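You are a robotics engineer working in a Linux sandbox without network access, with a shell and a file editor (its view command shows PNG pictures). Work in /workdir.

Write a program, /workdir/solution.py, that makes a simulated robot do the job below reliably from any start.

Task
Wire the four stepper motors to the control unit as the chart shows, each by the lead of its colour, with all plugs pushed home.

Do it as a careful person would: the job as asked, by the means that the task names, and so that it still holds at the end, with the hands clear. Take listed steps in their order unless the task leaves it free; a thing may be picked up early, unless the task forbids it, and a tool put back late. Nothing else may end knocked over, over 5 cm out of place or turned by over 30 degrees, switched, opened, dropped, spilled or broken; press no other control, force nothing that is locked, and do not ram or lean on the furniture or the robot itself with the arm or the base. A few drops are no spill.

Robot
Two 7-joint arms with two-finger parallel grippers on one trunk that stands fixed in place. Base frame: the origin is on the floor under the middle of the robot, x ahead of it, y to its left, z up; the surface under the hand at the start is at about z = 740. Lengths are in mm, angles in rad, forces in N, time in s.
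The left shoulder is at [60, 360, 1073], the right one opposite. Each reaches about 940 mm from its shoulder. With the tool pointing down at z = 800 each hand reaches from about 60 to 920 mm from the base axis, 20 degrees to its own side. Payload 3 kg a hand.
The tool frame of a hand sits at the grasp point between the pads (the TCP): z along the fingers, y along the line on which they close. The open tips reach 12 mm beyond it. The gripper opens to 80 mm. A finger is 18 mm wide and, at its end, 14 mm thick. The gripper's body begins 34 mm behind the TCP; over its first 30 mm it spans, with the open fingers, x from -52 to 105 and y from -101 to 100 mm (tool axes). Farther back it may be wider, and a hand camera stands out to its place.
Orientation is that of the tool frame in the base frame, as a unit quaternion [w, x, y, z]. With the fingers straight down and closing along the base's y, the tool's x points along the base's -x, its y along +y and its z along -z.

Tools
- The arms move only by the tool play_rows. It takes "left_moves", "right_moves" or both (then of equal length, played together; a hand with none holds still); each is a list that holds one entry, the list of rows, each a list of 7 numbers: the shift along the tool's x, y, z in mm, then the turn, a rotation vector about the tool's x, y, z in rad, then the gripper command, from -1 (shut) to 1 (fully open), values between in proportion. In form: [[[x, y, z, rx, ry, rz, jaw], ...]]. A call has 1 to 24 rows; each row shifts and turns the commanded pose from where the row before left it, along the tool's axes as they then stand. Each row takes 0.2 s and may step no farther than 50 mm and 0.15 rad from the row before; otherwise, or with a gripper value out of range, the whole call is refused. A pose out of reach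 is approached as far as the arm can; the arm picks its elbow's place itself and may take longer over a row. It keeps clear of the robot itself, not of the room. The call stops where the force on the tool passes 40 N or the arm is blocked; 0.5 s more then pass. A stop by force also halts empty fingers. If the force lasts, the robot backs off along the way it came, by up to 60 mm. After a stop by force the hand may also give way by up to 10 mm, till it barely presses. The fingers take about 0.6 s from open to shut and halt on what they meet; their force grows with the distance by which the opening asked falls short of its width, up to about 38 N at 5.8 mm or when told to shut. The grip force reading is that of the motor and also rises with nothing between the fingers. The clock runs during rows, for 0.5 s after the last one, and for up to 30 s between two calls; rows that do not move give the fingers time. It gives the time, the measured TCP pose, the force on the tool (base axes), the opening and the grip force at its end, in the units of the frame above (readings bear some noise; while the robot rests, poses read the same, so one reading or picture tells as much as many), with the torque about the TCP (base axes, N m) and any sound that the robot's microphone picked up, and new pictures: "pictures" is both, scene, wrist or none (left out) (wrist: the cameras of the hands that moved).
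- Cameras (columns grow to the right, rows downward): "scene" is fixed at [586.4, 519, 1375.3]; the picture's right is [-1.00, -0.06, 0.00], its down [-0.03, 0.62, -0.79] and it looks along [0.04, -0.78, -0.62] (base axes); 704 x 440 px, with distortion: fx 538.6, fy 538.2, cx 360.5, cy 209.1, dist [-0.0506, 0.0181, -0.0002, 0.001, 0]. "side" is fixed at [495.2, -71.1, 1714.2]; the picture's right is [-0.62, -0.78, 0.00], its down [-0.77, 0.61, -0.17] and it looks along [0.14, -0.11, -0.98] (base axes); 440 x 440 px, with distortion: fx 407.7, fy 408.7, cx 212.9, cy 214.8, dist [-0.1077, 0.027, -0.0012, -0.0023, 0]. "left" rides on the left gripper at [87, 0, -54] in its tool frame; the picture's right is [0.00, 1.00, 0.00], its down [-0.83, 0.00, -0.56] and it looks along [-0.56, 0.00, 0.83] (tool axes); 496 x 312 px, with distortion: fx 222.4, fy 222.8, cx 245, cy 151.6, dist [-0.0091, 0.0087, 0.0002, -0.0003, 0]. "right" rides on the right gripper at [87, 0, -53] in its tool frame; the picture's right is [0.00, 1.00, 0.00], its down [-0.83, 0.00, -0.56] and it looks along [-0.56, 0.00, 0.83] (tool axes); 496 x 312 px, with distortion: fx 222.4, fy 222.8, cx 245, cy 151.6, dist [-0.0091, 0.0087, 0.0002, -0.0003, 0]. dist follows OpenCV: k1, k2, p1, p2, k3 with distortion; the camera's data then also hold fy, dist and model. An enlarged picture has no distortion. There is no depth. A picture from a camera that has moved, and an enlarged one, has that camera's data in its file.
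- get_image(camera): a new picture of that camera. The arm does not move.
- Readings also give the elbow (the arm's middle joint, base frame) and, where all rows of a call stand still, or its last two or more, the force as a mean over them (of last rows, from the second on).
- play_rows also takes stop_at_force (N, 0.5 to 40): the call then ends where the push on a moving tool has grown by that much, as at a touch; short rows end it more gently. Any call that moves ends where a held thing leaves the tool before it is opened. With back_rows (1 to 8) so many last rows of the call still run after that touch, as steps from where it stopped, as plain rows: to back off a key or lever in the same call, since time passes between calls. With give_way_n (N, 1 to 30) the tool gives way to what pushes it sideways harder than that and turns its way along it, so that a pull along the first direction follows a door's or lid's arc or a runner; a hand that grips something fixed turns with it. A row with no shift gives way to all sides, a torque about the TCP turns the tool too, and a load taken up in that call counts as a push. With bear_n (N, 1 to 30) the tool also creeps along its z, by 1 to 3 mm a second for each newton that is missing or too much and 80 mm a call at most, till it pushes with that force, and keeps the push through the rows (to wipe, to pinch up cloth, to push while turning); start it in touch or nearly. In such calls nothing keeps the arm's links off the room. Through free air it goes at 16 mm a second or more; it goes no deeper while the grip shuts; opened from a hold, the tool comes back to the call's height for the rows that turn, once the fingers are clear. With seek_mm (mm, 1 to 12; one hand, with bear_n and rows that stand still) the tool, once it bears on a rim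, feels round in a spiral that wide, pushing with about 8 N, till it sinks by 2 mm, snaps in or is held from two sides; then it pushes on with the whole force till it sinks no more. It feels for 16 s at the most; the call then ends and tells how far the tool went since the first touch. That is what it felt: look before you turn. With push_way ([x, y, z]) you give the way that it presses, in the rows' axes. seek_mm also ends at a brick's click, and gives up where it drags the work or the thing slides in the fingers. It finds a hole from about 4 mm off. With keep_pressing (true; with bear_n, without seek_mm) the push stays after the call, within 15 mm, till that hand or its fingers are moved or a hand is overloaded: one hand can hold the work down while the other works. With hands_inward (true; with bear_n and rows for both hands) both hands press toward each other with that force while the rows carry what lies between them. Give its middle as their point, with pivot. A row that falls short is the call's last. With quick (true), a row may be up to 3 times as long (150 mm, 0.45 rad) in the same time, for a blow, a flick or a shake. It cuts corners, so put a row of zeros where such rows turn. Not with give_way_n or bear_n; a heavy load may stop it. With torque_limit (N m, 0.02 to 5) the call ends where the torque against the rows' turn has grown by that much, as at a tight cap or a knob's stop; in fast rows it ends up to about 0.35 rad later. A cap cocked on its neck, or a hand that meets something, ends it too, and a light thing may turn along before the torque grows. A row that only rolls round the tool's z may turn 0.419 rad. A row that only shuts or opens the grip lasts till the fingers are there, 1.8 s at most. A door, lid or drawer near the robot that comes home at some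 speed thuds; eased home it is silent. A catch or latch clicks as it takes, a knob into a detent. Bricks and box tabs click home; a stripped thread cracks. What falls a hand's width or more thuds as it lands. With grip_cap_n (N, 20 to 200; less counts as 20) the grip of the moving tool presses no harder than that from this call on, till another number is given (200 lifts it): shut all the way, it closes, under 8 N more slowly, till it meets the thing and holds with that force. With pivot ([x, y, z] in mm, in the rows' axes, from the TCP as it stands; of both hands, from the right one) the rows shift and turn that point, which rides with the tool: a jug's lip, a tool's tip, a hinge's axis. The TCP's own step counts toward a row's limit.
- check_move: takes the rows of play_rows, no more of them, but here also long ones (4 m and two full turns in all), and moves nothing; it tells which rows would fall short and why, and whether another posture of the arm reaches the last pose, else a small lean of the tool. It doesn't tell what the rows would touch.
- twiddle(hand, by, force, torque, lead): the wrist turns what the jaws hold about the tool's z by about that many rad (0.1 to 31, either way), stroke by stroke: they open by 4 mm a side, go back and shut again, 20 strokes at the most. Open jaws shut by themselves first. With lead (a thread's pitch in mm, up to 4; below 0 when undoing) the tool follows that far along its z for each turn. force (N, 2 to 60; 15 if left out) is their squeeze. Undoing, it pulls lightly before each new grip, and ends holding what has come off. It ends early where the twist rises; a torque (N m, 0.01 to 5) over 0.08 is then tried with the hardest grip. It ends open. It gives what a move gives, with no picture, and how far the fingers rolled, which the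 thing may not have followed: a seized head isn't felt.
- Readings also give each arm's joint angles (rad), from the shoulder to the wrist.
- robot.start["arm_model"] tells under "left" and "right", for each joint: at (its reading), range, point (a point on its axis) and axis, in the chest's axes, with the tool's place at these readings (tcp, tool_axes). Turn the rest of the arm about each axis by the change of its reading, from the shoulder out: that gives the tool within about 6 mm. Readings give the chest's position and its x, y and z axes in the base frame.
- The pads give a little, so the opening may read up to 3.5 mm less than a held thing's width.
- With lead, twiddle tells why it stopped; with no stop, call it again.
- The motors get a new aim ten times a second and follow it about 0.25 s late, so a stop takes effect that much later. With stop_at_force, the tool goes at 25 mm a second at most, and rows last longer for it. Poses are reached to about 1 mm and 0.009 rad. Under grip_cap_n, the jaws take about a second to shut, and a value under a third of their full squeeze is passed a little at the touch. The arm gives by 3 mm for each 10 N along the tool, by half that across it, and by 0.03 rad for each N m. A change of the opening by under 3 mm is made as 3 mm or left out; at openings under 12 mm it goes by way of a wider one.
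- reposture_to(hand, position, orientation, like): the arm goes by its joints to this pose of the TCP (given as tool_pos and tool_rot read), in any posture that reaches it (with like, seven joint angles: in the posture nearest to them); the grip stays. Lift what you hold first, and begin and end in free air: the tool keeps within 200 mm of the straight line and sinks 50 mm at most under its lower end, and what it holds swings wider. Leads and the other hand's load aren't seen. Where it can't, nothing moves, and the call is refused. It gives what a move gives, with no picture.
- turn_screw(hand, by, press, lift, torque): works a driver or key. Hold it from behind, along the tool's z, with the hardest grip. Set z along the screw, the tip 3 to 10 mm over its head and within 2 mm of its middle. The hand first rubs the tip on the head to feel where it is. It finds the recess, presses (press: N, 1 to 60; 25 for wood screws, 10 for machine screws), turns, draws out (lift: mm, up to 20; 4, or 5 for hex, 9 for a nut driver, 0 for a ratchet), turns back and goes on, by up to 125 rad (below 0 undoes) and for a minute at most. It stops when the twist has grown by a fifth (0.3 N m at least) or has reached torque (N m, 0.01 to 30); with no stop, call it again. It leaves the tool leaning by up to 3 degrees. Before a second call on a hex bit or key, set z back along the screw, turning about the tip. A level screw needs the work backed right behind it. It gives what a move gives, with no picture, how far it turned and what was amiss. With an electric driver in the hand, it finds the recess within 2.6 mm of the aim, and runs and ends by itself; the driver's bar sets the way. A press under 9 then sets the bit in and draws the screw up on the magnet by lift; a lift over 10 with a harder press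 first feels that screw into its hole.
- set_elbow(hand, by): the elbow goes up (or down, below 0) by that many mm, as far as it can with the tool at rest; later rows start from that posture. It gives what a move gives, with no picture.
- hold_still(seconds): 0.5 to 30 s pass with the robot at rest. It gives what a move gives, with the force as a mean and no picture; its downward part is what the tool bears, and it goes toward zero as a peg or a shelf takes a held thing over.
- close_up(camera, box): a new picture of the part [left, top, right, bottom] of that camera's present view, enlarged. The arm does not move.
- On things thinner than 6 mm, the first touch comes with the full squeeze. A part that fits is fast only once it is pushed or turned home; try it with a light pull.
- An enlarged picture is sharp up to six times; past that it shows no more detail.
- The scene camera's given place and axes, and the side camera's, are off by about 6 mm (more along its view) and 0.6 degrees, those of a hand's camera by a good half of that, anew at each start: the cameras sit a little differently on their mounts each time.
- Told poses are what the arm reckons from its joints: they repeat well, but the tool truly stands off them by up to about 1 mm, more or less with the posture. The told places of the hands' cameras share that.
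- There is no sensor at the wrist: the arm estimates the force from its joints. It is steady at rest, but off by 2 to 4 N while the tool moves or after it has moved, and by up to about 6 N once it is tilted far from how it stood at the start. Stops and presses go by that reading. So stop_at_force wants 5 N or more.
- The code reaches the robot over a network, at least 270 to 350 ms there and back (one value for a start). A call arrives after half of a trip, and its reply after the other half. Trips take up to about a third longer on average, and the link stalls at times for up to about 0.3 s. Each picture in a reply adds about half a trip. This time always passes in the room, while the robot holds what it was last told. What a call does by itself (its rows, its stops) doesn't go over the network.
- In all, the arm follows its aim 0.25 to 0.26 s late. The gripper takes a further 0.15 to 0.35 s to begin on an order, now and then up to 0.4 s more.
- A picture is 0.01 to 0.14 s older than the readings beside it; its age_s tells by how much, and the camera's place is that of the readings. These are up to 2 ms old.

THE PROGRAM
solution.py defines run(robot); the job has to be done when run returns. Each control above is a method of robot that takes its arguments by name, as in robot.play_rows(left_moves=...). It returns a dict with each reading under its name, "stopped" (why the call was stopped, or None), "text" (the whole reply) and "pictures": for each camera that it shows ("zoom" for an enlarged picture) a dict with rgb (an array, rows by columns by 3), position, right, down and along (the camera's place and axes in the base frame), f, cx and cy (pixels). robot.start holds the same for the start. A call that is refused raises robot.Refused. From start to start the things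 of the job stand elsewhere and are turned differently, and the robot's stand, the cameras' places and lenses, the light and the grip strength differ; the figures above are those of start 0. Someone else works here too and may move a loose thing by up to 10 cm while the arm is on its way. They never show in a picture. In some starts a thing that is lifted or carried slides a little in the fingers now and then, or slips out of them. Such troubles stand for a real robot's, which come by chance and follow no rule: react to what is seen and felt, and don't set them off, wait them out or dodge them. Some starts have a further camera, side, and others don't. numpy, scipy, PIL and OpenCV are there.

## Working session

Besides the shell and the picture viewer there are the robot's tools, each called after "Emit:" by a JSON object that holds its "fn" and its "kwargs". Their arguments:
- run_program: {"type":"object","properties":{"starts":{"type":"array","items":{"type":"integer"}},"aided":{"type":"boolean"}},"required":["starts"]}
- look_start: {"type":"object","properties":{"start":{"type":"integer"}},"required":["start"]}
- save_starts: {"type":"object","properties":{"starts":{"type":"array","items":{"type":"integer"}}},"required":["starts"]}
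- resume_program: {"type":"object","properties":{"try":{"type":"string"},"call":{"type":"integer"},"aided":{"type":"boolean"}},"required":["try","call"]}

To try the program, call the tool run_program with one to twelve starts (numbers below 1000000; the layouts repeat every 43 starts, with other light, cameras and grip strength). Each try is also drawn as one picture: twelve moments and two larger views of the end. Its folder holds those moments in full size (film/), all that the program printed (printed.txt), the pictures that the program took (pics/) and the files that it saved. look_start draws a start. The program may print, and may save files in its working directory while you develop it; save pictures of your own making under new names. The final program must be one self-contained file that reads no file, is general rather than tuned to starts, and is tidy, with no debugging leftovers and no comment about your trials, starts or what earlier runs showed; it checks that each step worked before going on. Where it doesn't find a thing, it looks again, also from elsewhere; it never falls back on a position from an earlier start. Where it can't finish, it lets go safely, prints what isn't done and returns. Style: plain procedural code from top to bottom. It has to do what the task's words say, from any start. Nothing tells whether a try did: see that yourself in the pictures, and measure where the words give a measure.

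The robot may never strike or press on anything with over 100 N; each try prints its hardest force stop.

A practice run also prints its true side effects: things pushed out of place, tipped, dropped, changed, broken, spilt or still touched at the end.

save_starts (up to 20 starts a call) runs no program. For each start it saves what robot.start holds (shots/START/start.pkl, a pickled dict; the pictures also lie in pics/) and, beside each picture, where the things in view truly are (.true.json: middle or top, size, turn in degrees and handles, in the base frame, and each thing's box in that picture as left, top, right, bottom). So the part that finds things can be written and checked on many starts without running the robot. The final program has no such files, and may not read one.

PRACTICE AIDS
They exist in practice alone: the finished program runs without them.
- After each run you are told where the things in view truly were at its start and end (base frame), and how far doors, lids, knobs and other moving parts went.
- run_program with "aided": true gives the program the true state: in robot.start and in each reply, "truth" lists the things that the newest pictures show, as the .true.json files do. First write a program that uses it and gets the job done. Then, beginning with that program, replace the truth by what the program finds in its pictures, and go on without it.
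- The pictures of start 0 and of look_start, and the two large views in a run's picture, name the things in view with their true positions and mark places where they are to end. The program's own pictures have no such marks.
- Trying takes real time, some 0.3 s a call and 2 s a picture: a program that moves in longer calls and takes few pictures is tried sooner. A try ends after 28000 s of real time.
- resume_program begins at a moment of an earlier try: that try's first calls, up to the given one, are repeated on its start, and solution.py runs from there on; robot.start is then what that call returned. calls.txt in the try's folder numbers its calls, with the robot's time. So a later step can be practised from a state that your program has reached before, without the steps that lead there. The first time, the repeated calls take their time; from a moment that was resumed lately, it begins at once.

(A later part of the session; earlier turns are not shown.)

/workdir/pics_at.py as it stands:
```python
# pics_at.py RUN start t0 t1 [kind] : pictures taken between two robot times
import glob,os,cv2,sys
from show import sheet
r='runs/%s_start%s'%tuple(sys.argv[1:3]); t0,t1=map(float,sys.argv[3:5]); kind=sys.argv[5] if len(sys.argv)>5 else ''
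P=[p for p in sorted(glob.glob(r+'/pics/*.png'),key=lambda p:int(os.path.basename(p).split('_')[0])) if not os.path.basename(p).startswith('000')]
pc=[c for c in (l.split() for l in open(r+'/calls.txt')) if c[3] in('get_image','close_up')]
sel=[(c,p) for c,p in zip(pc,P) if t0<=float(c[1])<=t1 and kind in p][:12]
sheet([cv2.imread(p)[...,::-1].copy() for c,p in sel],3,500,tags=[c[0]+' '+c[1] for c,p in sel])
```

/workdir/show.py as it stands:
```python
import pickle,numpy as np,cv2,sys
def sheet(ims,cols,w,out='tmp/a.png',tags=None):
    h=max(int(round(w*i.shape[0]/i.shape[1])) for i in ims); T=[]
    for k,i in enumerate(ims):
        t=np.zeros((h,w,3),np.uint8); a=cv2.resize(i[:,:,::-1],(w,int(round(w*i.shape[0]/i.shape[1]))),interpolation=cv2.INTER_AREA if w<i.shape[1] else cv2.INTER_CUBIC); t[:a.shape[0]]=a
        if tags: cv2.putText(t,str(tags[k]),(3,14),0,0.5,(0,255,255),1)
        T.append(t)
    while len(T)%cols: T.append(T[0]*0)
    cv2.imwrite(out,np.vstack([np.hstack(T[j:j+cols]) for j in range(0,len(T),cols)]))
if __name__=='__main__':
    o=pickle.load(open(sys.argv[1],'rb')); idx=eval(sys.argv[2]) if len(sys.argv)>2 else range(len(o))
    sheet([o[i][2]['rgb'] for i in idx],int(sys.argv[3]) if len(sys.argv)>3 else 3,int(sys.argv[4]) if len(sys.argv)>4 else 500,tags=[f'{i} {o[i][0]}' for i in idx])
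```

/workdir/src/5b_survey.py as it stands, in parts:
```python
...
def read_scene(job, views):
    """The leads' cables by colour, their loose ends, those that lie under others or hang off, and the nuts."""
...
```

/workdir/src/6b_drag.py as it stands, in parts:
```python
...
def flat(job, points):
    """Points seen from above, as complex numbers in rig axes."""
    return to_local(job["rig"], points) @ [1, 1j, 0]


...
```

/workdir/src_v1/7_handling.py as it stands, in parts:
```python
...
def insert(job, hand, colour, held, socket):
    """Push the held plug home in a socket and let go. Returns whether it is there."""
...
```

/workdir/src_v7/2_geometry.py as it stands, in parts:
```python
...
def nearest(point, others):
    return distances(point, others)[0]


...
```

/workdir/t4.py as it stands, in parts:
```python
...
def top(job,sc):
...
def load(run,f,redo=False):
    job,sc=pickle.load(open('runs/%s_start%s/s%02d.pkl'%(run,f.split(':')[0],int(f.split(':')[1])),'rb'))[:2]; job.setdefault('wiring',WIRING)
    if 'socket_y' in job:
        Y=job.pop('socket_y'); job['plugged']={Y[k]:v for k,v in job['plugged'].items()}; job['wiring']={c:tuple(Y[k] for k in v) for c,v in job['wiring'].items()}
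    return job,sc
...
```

View /workdir/tmp/a.png

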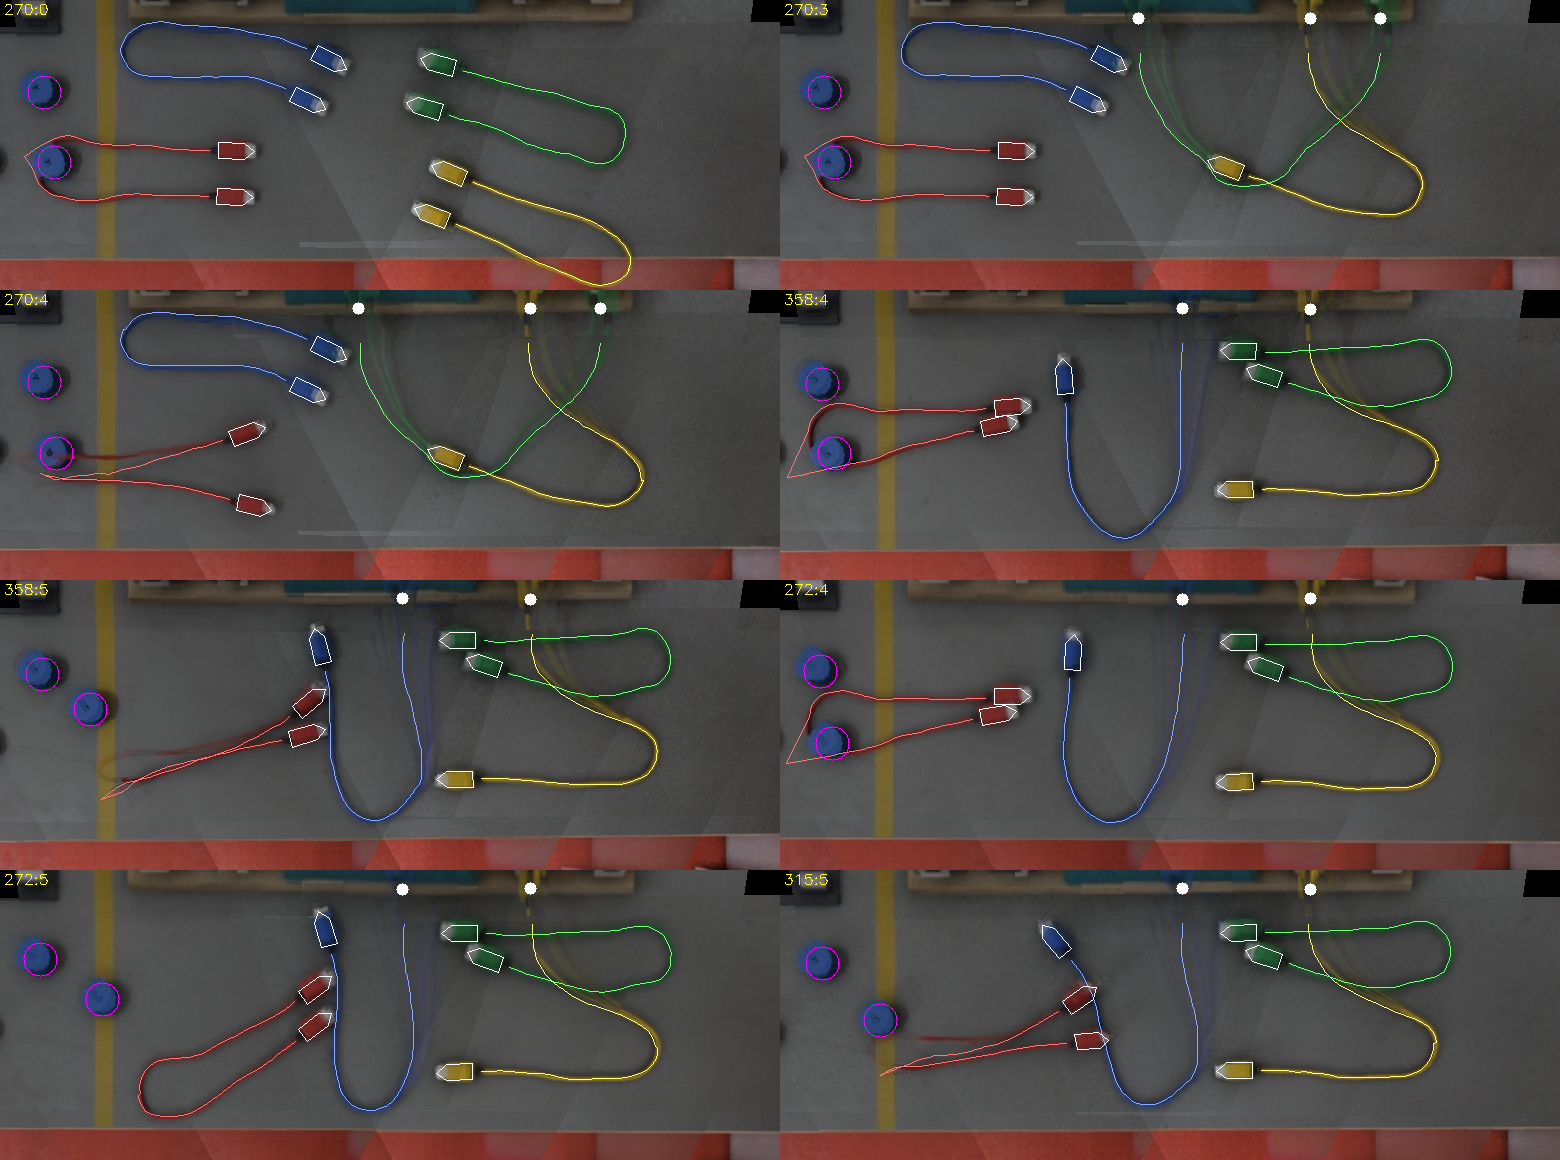

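```bash
cd /workdir && export OMP_NUM_THREADS=1 && python3 pics_at.py 044 401 262 340; cat src/4_robot.py; python3 - <<'E'
import json,glob
for f in sorted(glob.glob('shots/14/pics/*scene*.true.json')):
    d=json.load(open(f))
    print(json.dumps(d)[:3000])
E
```

```text
# ---------------------------------------------------------------- moving and looking

def tool_pose(job, hand):
    w, x, y, z = job["readings"][hand + "_tool_rot"]
    return np.array(job["readings"][hand + "_tool_pos"], float), Rotation.from_quat([x, y, z, w]).as_matrix()


def opening(job, hand):
    return job["readings"][hand + "_grip_width"]


def steps_needed(start, goal, speed):
    return int(max(np.linalg.norm(goal[0] - start[0]) / (speed * .2), angle_between(start[1], goal[1]) / 7.5)) + 1


def rows_between(start, goal, count, jaw):
    step = Rotation.from_matrix(start[1].T @ goal[1]).as_rotvec() / count
    shift = start[1].T @ (goal[0] - start[0]) / count
    return [[*Rotation.from_rotvec(-k * step).apply(shift).tolist(), *step.tolist(), jaw] for k in range(count)]


def still_rows(job, hand, count):
    return [[0., 0., 0., 0., 0., 0., job["jaw"][hand]]] * count


def play(job, rows, **options):
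    """Play rows for one hand or both. Returns whether they ran to their end."""
    for first in range(0, len(next(iter(rows.values()))), 24):
        reply = job["robot"].play_rows(**{hand + "_moves": [part[first:first + 24]] for hand, part in rows.items()},
                                       **options)
        job["readings"] = reply
        if reply["stopped"]:
            if 'changed' not in reply['stopped'] and 'sank' not in reply['stopped']: log('  STOP',reply['t'],reply['stopped'],[(h,reply[h+'_joint angles'],reply[h+'_tool_pos']) for h in rows]) #DEV
            return False
    return True


def move(job, paths, speed=170., settle=0, **options):
    """Take each hand through its list of poses, all hands in step. Returns whether nothing stopped them."""
    rows = {hand: [] for hand in paths}
    starts = {hand: tool_pose(job, hand) for hand in paths}
    for poses in zip(*paths.values()):
        goals = dict(zip(paths, poses))
        count = max(steps_needed(starts[hand], goals[hand], speed) for hand in paths)
        for hand in paths:
            rows[hand] += rows_between(starts[hand], goals[hand], count, job["jaw"][hand])
        starts = goals
    return play(job, {hand: part + still_rows(job, hand, settle) for hand, part in rows.items()}, **options)


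def aim_jaws(job, hand, width):
    """Set the opening that the next rows of this hand will ask for."""
    job["jaw"][hand] = width / 40. - 1


def set_jaws(job, hand, width):
    aim_jaws(job, hand, width)
    play(job, {hand: still_rows(job, hand, 2)})


def raised(pose, height):
    """The same pose, at least so high over the table."""
    return np.array([*pose[0][:2], max(pose[0][2], TABLE_Z + height)]), pose[1]


def wrist_yaw(hand, tool):
    """The heading of a hand, counted the way round that its wrist turns."""
    return wrap(heading(tool[1][:, 1]) - 90 + 70 * SIDE[hand]) - 70 * SIDE[hand]


def turning_path(hand, start, goal):
    """Poses from start to goal that turn the hand the way round that its wrist allows."""
    yaws = [wrist_yaw(hand, pose) for pose in (start, goal)]
    if abs(yaws[1] - yaws[0]) < 150:
        return [goal]
    return [((start[0] + goal[0]) / 2, hand_rotation(np.mean(yaws))), goal]


def wrist_offset(hand, tool):
    return to_base(tool, [0, 0, -207]) - SHOULDER[hand]


def elbow_swing(job, hand):
    """How far the elbow is out of the upright plane through shoulder and wrist."""
    across = np.cross(UP, wrist_offset(hand, tool_pose(job, hand)))
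    return abs(across @ (job["readings"][hand + "_elbow"] - SHOULDER[hand])) / np.linalg.norm(across)


def raise_elbow(job, hand):
    """Bring back an elbow that has swung aside; high over the table, if need be, by a new posture of the arm."""
    with contextlib.suppress(job["robot"].Refused):
        if elbow_swing(job, hand) > 40:
            job["readings"] = job["robot"].set_elbow(hand=hand, by=200)
        tool = tool_pose(job, hand)
        if elbow_swing(job, hand) > 70 and tool[0][2] > TABLE_Z + 160:
            log('  REPOSTURE',hand,round(elbow_swing(job, hand)),job['readings'][hand+'_joint angles'])
            bearing, yaw = np.radians([heading(wrist_offset(hand, tool)), heading(tool[1][:, 1]) - 90])
            like = [-SIDE[hand] * bearing, .3, 0., 2., 0., .9, SIDE[hand] * (yaw - bearing)]
            job["readings"] = job["robot"].reposture_to(hand=hand, position=tool[0].tolist(), like=like,
                                                        orientation=list(job["readings"][hand + "_tool_rot"]))
            log('  ->',round(elbow_swing(job, hand)),job['readings'][hand+'_joint angles'])


def travel(job, hand, goal, height, speed=170., settle=0):
    """Go up to a height, across, and down to the goal. Returns whether nothing stopped the hand."""
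    start = raised(tool_pose(job, hand), height)
    if not move(job, {hand: [start, *turning_path(hand, start, raised(goal, height))]}, speed):
        return False
    raise_elbow(job, hand)
    return move(job, {hand: [goal]}, speed / 2, settle)


def rise(job, hand, height):
    """Take an empty hand straight up. Where a cable comes taut round the fingers, give way towards the rig."""
    for _ in range(3):
        if move(job, {hand: [raised(tool_pose(job, hand), height)]}, speed=25., settle=2, stop_at_force=9):
            return
        place, rotation = tool_pose(job, hand)
        log('  RISE',show(job,(place,rotation)),force(job,hand))
        if to_local(job["rig"], place)[0] < -100 and place[2] > TABLE_Z + 50:
            move(job, {hand: [(place + 50 * job["rig"][1][:, 0], rotation)]}, speed=40., settle=2)


def withdraw(job, hand):
    """Take a hand up out of the cables' reach and unwind its wrist; its next rows open it wide."""
    if tool_pose(job, hand)[0][2] < TABLE_Z + CLEAR_HEIGHT - 5:
        rise(job, hand, CLEAR_HEIGHT)
        above = raised(tool_pose(job, hand), CLEAR_HEIGHT)
        move(job, {hand: [above, *turning_path(hand, above, (above[0], FINGERS_DOWN))[:-1]]}, speed=100.)
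    aim_jaws(job, hand, 80)


def park(job, hand):
    """Take an empty hand away to its own side, well over the table."""
    withdraw(job, hand)
    move(job, {hand: [(np.array([520., 420. * SIDE[hand] - 40, TABLE_Z + 250]), FINGERS_DOWN)]}, speed=220.)


def clear_for(job, hand):
    """Take the other hand out of this one's way."""
    park(job, HANDS[hand == "left"])


def as_view(job, hand, picture):
    """A hand camera's picture with the tool's pose, the table's grey and the camera's true place."""
    view = dict(picture, tool=compose(camera_pose(picture), inverse(job["mount"][hand])), grey=job["grey"][hand])
    view["position"] = picture["position"] + view["tool"][1] @ job["camera_error"][hand]
    return view


def look_from(job, goals):
    """Move both hands and take a picture with each."""
    move(job, {hand: [pose] for hand, pose in goals.items()}, speed=200., settle=1)
    views = []
    for hand in goals:
        raise_elbow(job, hand)
        picture = job["robot"].get_image(camera=hand)["pictures"][hand]
        job["grey"][hand] = table_grey(picture)
        views.append(as_view(job, hand, picture))
    return views


def look_closely(job, hand, points, margin):
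    """An enlarged picture from a hand's camera that shows these points with a margin in mm."""
    view = dict(job["robot"].start["pictures"][hand])
    tool = tool_pose(job, hand)
    place, axes = compose(tool, job["mount"][hand])
    view.update(zip(("right", "down", "along"), axes.T), position=place + tool[1] @ job["camera_error"][hand])
    pixels = project(view, points)
    size = np.array(view["rgb"].shape[1::-1], float)
    span = np.ptp(pixels, axis=0) + 2 * margin * pixels_per_mm(view, np.mean(points, axis=0))
    span = size * np.clip(max(span / size), 1 / 6, .9)
    corner = np.clip((pixels.min(axis=0) + pixels.max(axis=0) - span) / 2, 0, size - span)
    reply = job["robot"].close_up(camera=hand, box=[*corner.tolist(), *(corner + span).tolist()])
    return as_view(job, hand, reply["pictures"]["zoom"])


def new_job(robot):
    job = {"robot": robot, "readings": robot.start, "jaw": dict.fromkeys(HANDS, 1.), "mount": {}, "grey": {},
           "camera_error": {hand: np.zeros(3) for hand in HANDS}, "plugged": {}, "tried": []}
    for hand in HANDS:
        job["mount"][hand] = compose(inverse(tool_pose(job, hand)), camera_pose(robot.start["pictures"][hand]))
        job["grey"][hand] = table_grey(robot.start["pictures"][hand])
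    return job


def find_cameras_and_rig(job):
    """Measure where the hands' cameras sit and where the rig stands. Returns whether that worked."""
    for ahead, aside in ((560, -50), (620, -130), (520, 30), (600, 80)):
        views = look_from(job, {hand: (np.array([ahead, aside + 170. * SIDE[hand], TABLE_Z + 250]), FINGERS_DOWN)
                                for hand in HANDS})
        errors = [camera_error(view, opening(job, hand)) for hand, view in zip(HANDS, views)]
        if any(error is None for error in errors):
            continue
        for hand, view, error in zip(HANDS, views, errors):
            job["camera_error"][hand] = job["camera_error"][hand] + error
            view["position"] = view["position"] + view["tool"][1] @ error
        job["rig"] = find_rig(views)
        if job["rig"] is not None:
            return True
    return False


{"time_s": 0.0, "things": [{"name": "red lead", "centre": [670.0, 254.0, 742.0], "corners": [[681.0, 326.0, 742.0], [635.0, 323.0, 742.0], [666.0, 157.0, 746.0], [711.0, 166.0, 746.0]], "top_z": 746.0, "box": [185, 313, 285, 416]}, {"name": "red plug", "centre": [671.0, 136.0, 746.0], "size": [16.0, 13.0, 45.0], "yaw": -168.0, "tilt": 90, "foot_top_z": [740.0, 753.0], "box": [282, 302, 301, 325]}, {"name": "red plug", "centre": [716.0, 145.0, 746.0], "size": [16.0, 13.0, 45.0], "yaw": -168.0, "tilt": 90, "foot_top_z": [740.0, 753.0], "box": [254, 294, 275, 316]}, {"name": "green lead", "centre": [721.0, -238.0, 742.0], "corners": [[742.0, -134.0, 746.0], [710.0, -157.0, 746.0], [701.0, -314.0, 742.0], [746.0, -309.0, 742.0]], "top_z": 746.0, "box": [358, 177, 426, 217]}, {"name": "green plug", "centre": [717.0, -137.0, 746.0], "size": [16.0, 13.0, 45.0], "yaw": -19.0, "tilt": 90, "foot_top_z": [740.0, 753.0],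 "box": [358, 213, 380, 226]}, {"name": "green plug", "centre": [743.0, -112.0, 746.0], "size": [16.0, 13.0, 45.0], "yaw": 0.0, "tilt": 90, "foot_top_z": [740.0, 753.0], "box": [341, 213, 359, 229]}, {"name": "blue lead", "centre": [729.0, 140.0, 744.0], "corners": [[718.0, 212.0, 745.0], [682.0, 57.0, 746.0], [727.0, 44.0, 746.0], [772.0, 196.0, 742.0]], "top_z": 746.0, "box": [210, 268, 318, 333]}, {"name": "blue plug", "centre": [677.0, 36.0, 746.0], "size": [16.0, 13.0, 45.0], "yaw": 164.0, "tilt": 90, "foot_top_z": [740.0, 753.0], "box": [316, 269, 341, 286]}, {"name": "blue plug", "centre": [721.0, 24.0, 746.0], "size": [16.0, 13.0, 45.0], "yaw": 164.0, "tilt": 90, "foot_top_z": [740.0, 753.0], "box": [300, 255, 325, 271]}, {"name": "yellow lead", "centre": [671.0, -205.0, 744.0], "corners": [[656.0, -111.0, 746.0], [612.0, -126.0, 747.0], [683.0, -284.0, 745.0], [714.0, -272.0, 747.0]], "top_z": 747.0, "box": [389, 187, 431, 241]}, {"name": "yellow plug", "centre": [603.0, -107.0, 746.0], "size": [16.0, 13.0, 45.0], "yaw": 24.0, "tilt": 90, "foot_top_z": [740.0, 753.0], "box": [409, 241, 420, 259]}, {"name": "yellow plug", "centre": [646.0, -92.0, 746.0], "size": [16.0, 13.0, 45.0], "yaw": 26.0, "tilt": 90, "foot_top_z": [740.0, 753.0], "box": [383, 236, 394, 255]}, {"name": "levelling nut", "centre": [641.0, 298.0, 747.0], "size": [34.0, 34.0, 14.0], "yaw": 0.0, "tilt": 0, "foot_top_z": [740.0, 754.0], "box": [211, 381, 238, 408]}, {"name": "levelling nut", "centre": [641.0, 373.0, 747.0], "size": [34.0, 34.0, 14.0], "yaw": 0.0, "tilt": 0, "foot_top_z": [740.0, 754.0], "box": [164, 421, 194, 445]}, {"name": "levelling nut", "centre": [713.0, 310.0, 747.0], "size": [34.0, 34.0, 14.0], "yaw": 0.0, "tilt": 0, "foot_top_z": [740.0, 754.0], "box": [165, 362, 193, 387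]}, {"name": "levelling nut", "centre": [713.0, 385.0, 747.0], "size": [34.0, 34.0, 14.0], "yaw": 0.0, "tilt": 0, "foot_top_z": [740.0, 754.0], "box": [118, 399, 148, 426]}]}
```

View /workdir/tmp/a.png

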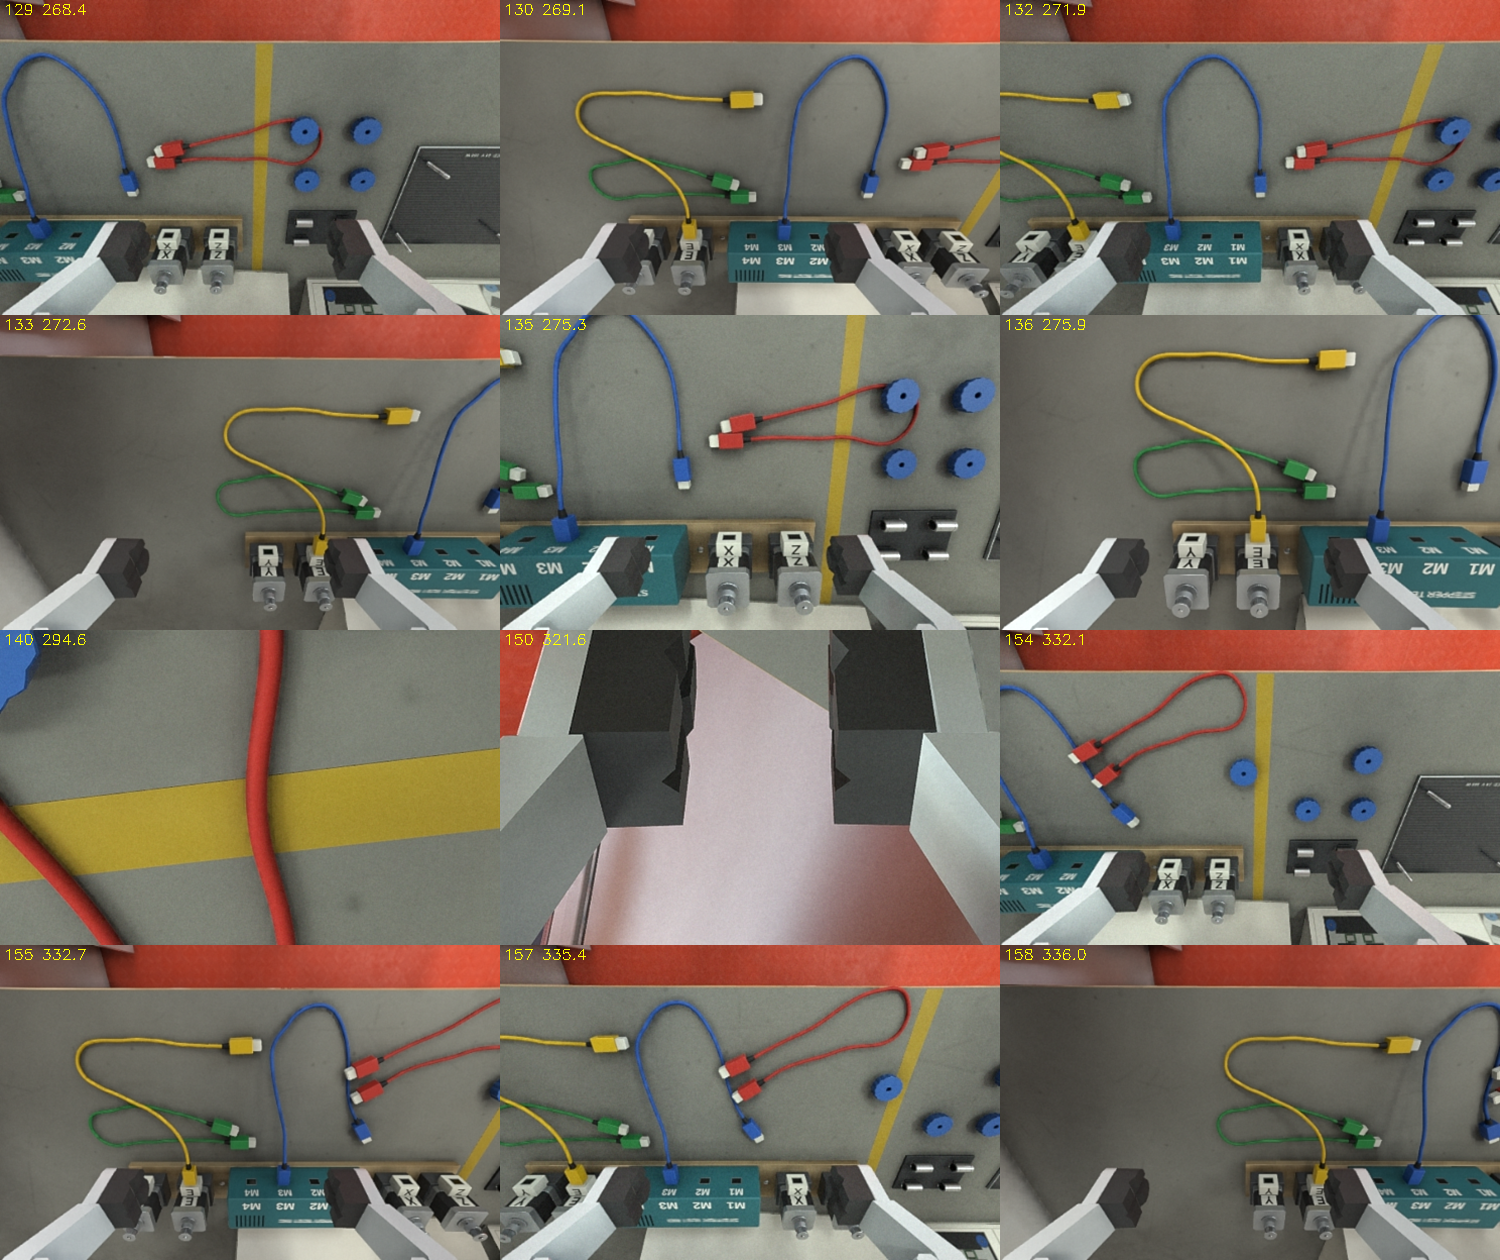

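```bash
cd /workdir && export OMP_NUM_THREADS=1 && cp -r src src_v8 && cat src/2_geometry.py | sed -n 1,135p && cat dev.py && cat > tmp/nutgap.py <<'E'
import sys; sys.path.insert(0,'.')
from t4 import *
import glob,dev,os
dev.log=lambda *a:None
N=np.array([(641,298),(713,310),(641,373),(713,385)],float)
seen={}
for run in ('044','043','039','036','031','025','024','021'):
    for d in sorted(glob.glob('runs/%s_start*'%run)):
        s=int(d.split('start')[1]); L=s%43
        if L in seen or not os.path.exists(d+'/s00.pkl'): continue
        out=[]
        for f in sorted(glob.glob(d+'/s??.pkl')):
            job,sc=pickle.load(open(f,'rb'))[:2]
            best=(999,'')
            for c,cab in sc['cables'].items():
                if len(cab):
                    dd=np.linalg.norm(cab[:,None,:2]-N,axis=2).min()
                    best=min(best,(round(dd),c[0]))
            out.append('%d%s'%best if best[0]<45 else '-')
        seen[L]=1
        print(L,run,s,' '.join(out),flush=True)
E
timeout 550 python3 tmp/nutgap.py | sort -n
```

```text
# ---------------------------------------------------------------- geometry

def turn(axis, degrees):
    return Rotation.from_euler(axis, degrees, degrees=True).as_matrix()


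def hand_rotation(yaw, tilt=0., roll=0.):
    """Fingers down, with the camera looking along yaw; a positive tilt points the fingers forward."""
    return turn("z", yaw) @ turn("x", roll) @ turn("y", -tilt) @ FINGERS_DOWN


def heading(direction):
    return np.degrees(np.arctan2(direction[1], direction[0]))


def wrap(degrees):
    return (degrees + 180) % 360 - 180


def angle_between(first, second):
    return np.degrees(Rotation.from_matrix(first.T @ second).magnitude())


def to_base(pose, points):
    return pose[0] + np.asarray(points, float) @ pose[1].T


def to_local(pose, points):
    return (np.asarray(points, float) - pose[0]) @ pose[1]


def compose(first, second):
    return to_base(first, second[0]), first[1] @ second[1]


def inverse(pose):
    return -pose[1].T @ pose[0], pose[1].T


def distances(points, others):
    """For each point, how far the nearest of the others is."""
    gaps = np.reshape(points, (-1, 1, 3)) - np.reshape(others, (-1, 3))
    return np.linalg.norm(gaps, axis=2).min(axis=1, initial=np.inf)


def nearest(point, others):
    return distances(point, others)[0]


def resampled(line, count):
    """So many points, evenly spaced along a line of points."""
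    along = np.r_[0, np.cumsum(np.linalg.norm(np.diff(line, axis=0), axis=1))]
    return np.column_stack([np.interp(np.linspace(0, along[-1], count), along, column) for column in line.T])


def lattice(*axes):
    return np.stack(np.meshgrid(*axes, indexing="ij"), -1).reshape(-1, len(axes)).astype(float)


def rounded_box(box, radius):
    """Points whose convex hull is a box with rounded edges."""
    low, high = np.array(box[0]) + radius, np.array(box[1]) - radius
    ways = lattice((0, 1), (0, 1), (0, 1))[1:]
    ways /= np.linalg.norm(ways, axis=1, keepdims=True)
    return np.vstack([np.where(signs > 0, high, low) + radius * ways * signs
                      for signs in lattice((-1, 1), (-1, 1), (-1, 1))])


BODY = rounded_box(BODY_BOX, 1.1)
NOSE = np.vstack([lattice((0, NOSE_LENGTH - 1.5), (-5.9, 5.9), (-4.07, 4.07)),
                  lattice((NOSE_LENGTH,), (-5., 5.), (-3.17, 3.17))])
TAIL = np.vstack([lattice((-26,), (-4, 4), (-4, 4)), lattice((-35,), (-3, 3), (-3, 3))])
UNIT = rounded_box(UNIT_BOX, 2.)


# ---------------------------------------------------------------- pictures

def camera_pose(view):
    return np.asarray(view["position"], float), np.column_stack([view["right"], view["down"], view["along"]])


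def project(view, points):
    local = to_local(camera_pose(view), points)
    depth = np.maximum(local[..., 2], 1.)
    x, y = local[..., 0] / depth, local[..., 1] / depth
    if "dist" in view:
        k1, k2, p1, p2, k3 = view["dist"]
        r = np.minimum(x * x + y * y, 4.)
        gain = 1 + r * (k1 + r * (k2 + r * k3))
        x, y = (x * gain + 2 * p1 * x * y + p2 * (r + 2 * x * x),
                y * gain + 2 * p2 * x * y + p1 * (r + 2 * y * y))
    return np.stack([view["cx"] + view["f"] * x, view["cy"] + view.get("fy", view["f"]) * y], -1)


def pixels_per_mm(view, point):
    return view["f"] / max((point - view["position"]) @ view["along"], 1.)


def in_picture(view, pixels, margin=0.):
    height, width = view["rgb"].shape[:2]
    return np.all((pixels >= margin) & (pixels <= np.array([width, height]) - 1 - margin), axis=-1)


def sample(image, pixels):
    return ndimage.map_coordinates(image, [pixels[..., 1], pixels[..., 0]], order=1, mode="nearest")


def table_grey(view):
    """The colour of the table, taken as the median of the picture's unsaturated middle tones."""
    pixels = view["rgb"][:view["rgb"].shape[0] * 2 // 3:2, ::2].reshape(-1, 3).astype(float)
    plain = pixels[(np.ptp(pixels, axis=1) < .3 * pixels.max(axis=1)) & (pixels.max(axis=1) > 30)]
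    return np.median(plain, axis=0) if len(plain) else np.full(3, 90.)


def balanced(view):
    """The picture with the table's grey as one."""
    return (view["rgb"] / view["grey"]).astype(np.float32)


def blurred(image, sigma):
    return cv2.GaussianBlur(np.float32(image), (0, 0), sigma)


def hsv(view, sigma):
    return cv2.split(cv2.cvtColor(blurred(balanced(view), sigma), cv2.COLOR_RGB2HSV))


def colour_masks(view):
    hue, saturation, value = hsv(view, .6)
    masks = {name: (abs(wrap(hue - centre)) < (20 if name == "green" else 11)) & (value > .3)
             & (saturation > {"yellow": .58, "red": .42}.get(name, .36)) for name, centre in HUES.items()}
    masks["white"] = (saturation < .25) & (value > 1.3)
    return masks


import glob,pickle,json,numpy as np,cv2,time
exec(''.join(open(f).read() for f in sorted(glob.glob('src/[1-8]*.py'))))
from lib import quatR
from show import sheet
from geo import loadpic
def start_views(i,cal=True):
    d=pickle.load(open(f'shots/{i}/start.pkl','rb')); V=[]
    for h in HANDS:
        v=dict(d['pictures'][h]); v['tool']=(np.array(d[h+'_tool_pos']),quatR(d[h+'_tool_rot'])); v['grey']=table_grey(v)
        e=camera_error(v,d[h+'_grip_width']); v['err']=e
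        if e is not None: v['position']=v['position']+v['tool'][1]@e
        V.append(v)
    return V
def draw(view,pose,shapes,im=None,col=(255,0,255)):
    im=view['rgb'].copy() if im is None else im
    for s in shapes: cv2.polylines(im,[(outline(view,pose,s,5)[2]*16).astype(np.int32)],True,col,1,cv2.LINE_AA,4)
    return im
0 039 215 - - - - - - - - - - - -
1 039 216 - - - - - - - - - - -
2 039 217 - - - - - - - - - -
3 039 218 - - - - - - - - - - - -
4 039 219 - - - - - - - - - - - - - - - - - - - - - - - -
5 039 220 - - - - - - - - - -
6 039 221 40r 42r 42r 41r 42r 41r 41r 41r 41r -
7 039 222 15r 29r 29r 29r 29r 29r 28r 29r 28r 28r - -
8 039 223 - - 42r 41r 42r - - - -
9 039 224 - 44r 43r 43r 44r 43r 43r 43r 43r - - - - - - -
10 039 225 - - - - - - - - - -
11 043 226 - - - - - - - - - - -
12 044 270 20r 19r 20r 20r 23r - - - - - - - - -
13 043 228 - - - - - - - - - -
14 044 272 12r 13r 13r 9r 13r - - - - - - - - - -
15 043 230 34r 41r 40r 40r - - - - - - - - -
16 043 231 - - - - - - - - - -
17 043 232 - - - - - - - - - -
18 043 233 - - - - - - - - - - - - - - - -
19 043 234 - - - - - - - - - -
20 043 235 - - - - - - - - - - - - -
21 043 236 - - - - - - - - - - -
22 044 280 13r 30r 30r 29r - - - - - -
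23 024 23 35b 35b 32b - - - - - - - -
24 024 24 - - - - - - - - - - -
25 024 25 - - - - - - - - - - - - -
26 044 241 - - - - - - - - - - - -
29 025 29 9r 29r 28r 29r 29r 28r 28r 28r - - - -
30 025 30 25r 25r 37r - - - - - -
32 031 32 - - - - - - - - - - -
33 036 205 - - - - - 30r 29r 30r 30r - -
34 036 206 34r 30r 31r 32r 30r 30r 30r - - - - - -
35 036 207 - - - - - - - - - -
36 039 208 - - 28r 28r 28r 27r 29r 28r 28r -
37 036 209 - - - - - - - - - - - - -
38 036 210 - - - - - - - - - - - - -
39 036 211 - - - - - - - - - - - - -
40 036 212 26r 27r 32r 34r 34r 34r 34r 33r 32r 33r 33r
41 036 213 32b 32b 31b 31b 31b - - - - -
42 036 214 - - - - - - - - - - - -
```

```bash
cd /workdir && export OMP_NUM_THREADS=1 && cat > tmp/v.py <<'E'
import sys; sys.path.insert(0,'.')
from t4 import *
import dev; dev.log=lambda *a:None
ims=[];T=[]
for a in sys.argv[1:]:
    run,f=a.split('/'); job,sc=load(run,f); job.setdefault('tried',[])
    sc=read_scene(job,sc['views']); ims.append(top(job,sc)[:,:390]); T.append(a)
    print(a,[(flat(job,n).round(),round(min(nearest(n,c) for c in sc['cables'].values()))) for n in sc['nuts']])
sheet(ims,4,390,tags=T)
E
python3 tmp/v.py 039/222:0 039/222:1 044/280:0 044/280:1 025/29:0 025/29:1 025/30:0 036/212:0
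```

```text
039/222:0 [(np.complex128(-147+328j), 22), (np.complex128(-147+402j), 77), (np.complex128(-75+340j), 16), (np.complex128(-75+416j), 85)]
039/222:1 [(np.complex128(-147+328j), 30), (np.complex128(-147+402j), 95), (np.complex128(-75+342j), 36), (np.complex128(-75+416j), 106)]
044/280:0 [(np.complex128(-142+404j), 86), (np.complex128(-70+340j), 72), (np.complex128(-70+416j), 125)]
044/280:1 [(np.complex128(-142+328j), 30), (np.complex128(-142+404j), 105), (np.complex128(-70+340j), 65), (np.complex128(-70+416j), 131)]
025/29:0 [(np.complex128(-143+402j), 82), (np.complex128(-141+334j), 16), (np.complex128(-71+340j), 47), (np.complex128(-71+414j), 112)]
025/29:1 [(np.complex128(-143+402j), 103), (np.complex128(-141+334j), 36), (np.complex128(-71+340j), 47), (np.complex128(-71+414j), 113)]
025/30:0 [(np.complex128(-146+326j), 22), (np.complex128(-146+402j), 87), (np.complex128(-74+338j), 90), (np.complex128(-74+414j), 135)]
036/212:0 [(np.complex128(-144+328j), 28), (np.complex128(-144+402j), 93), (np.complex128(-72+340j), 92), (np.complex128(-72+416j), 141)]
```

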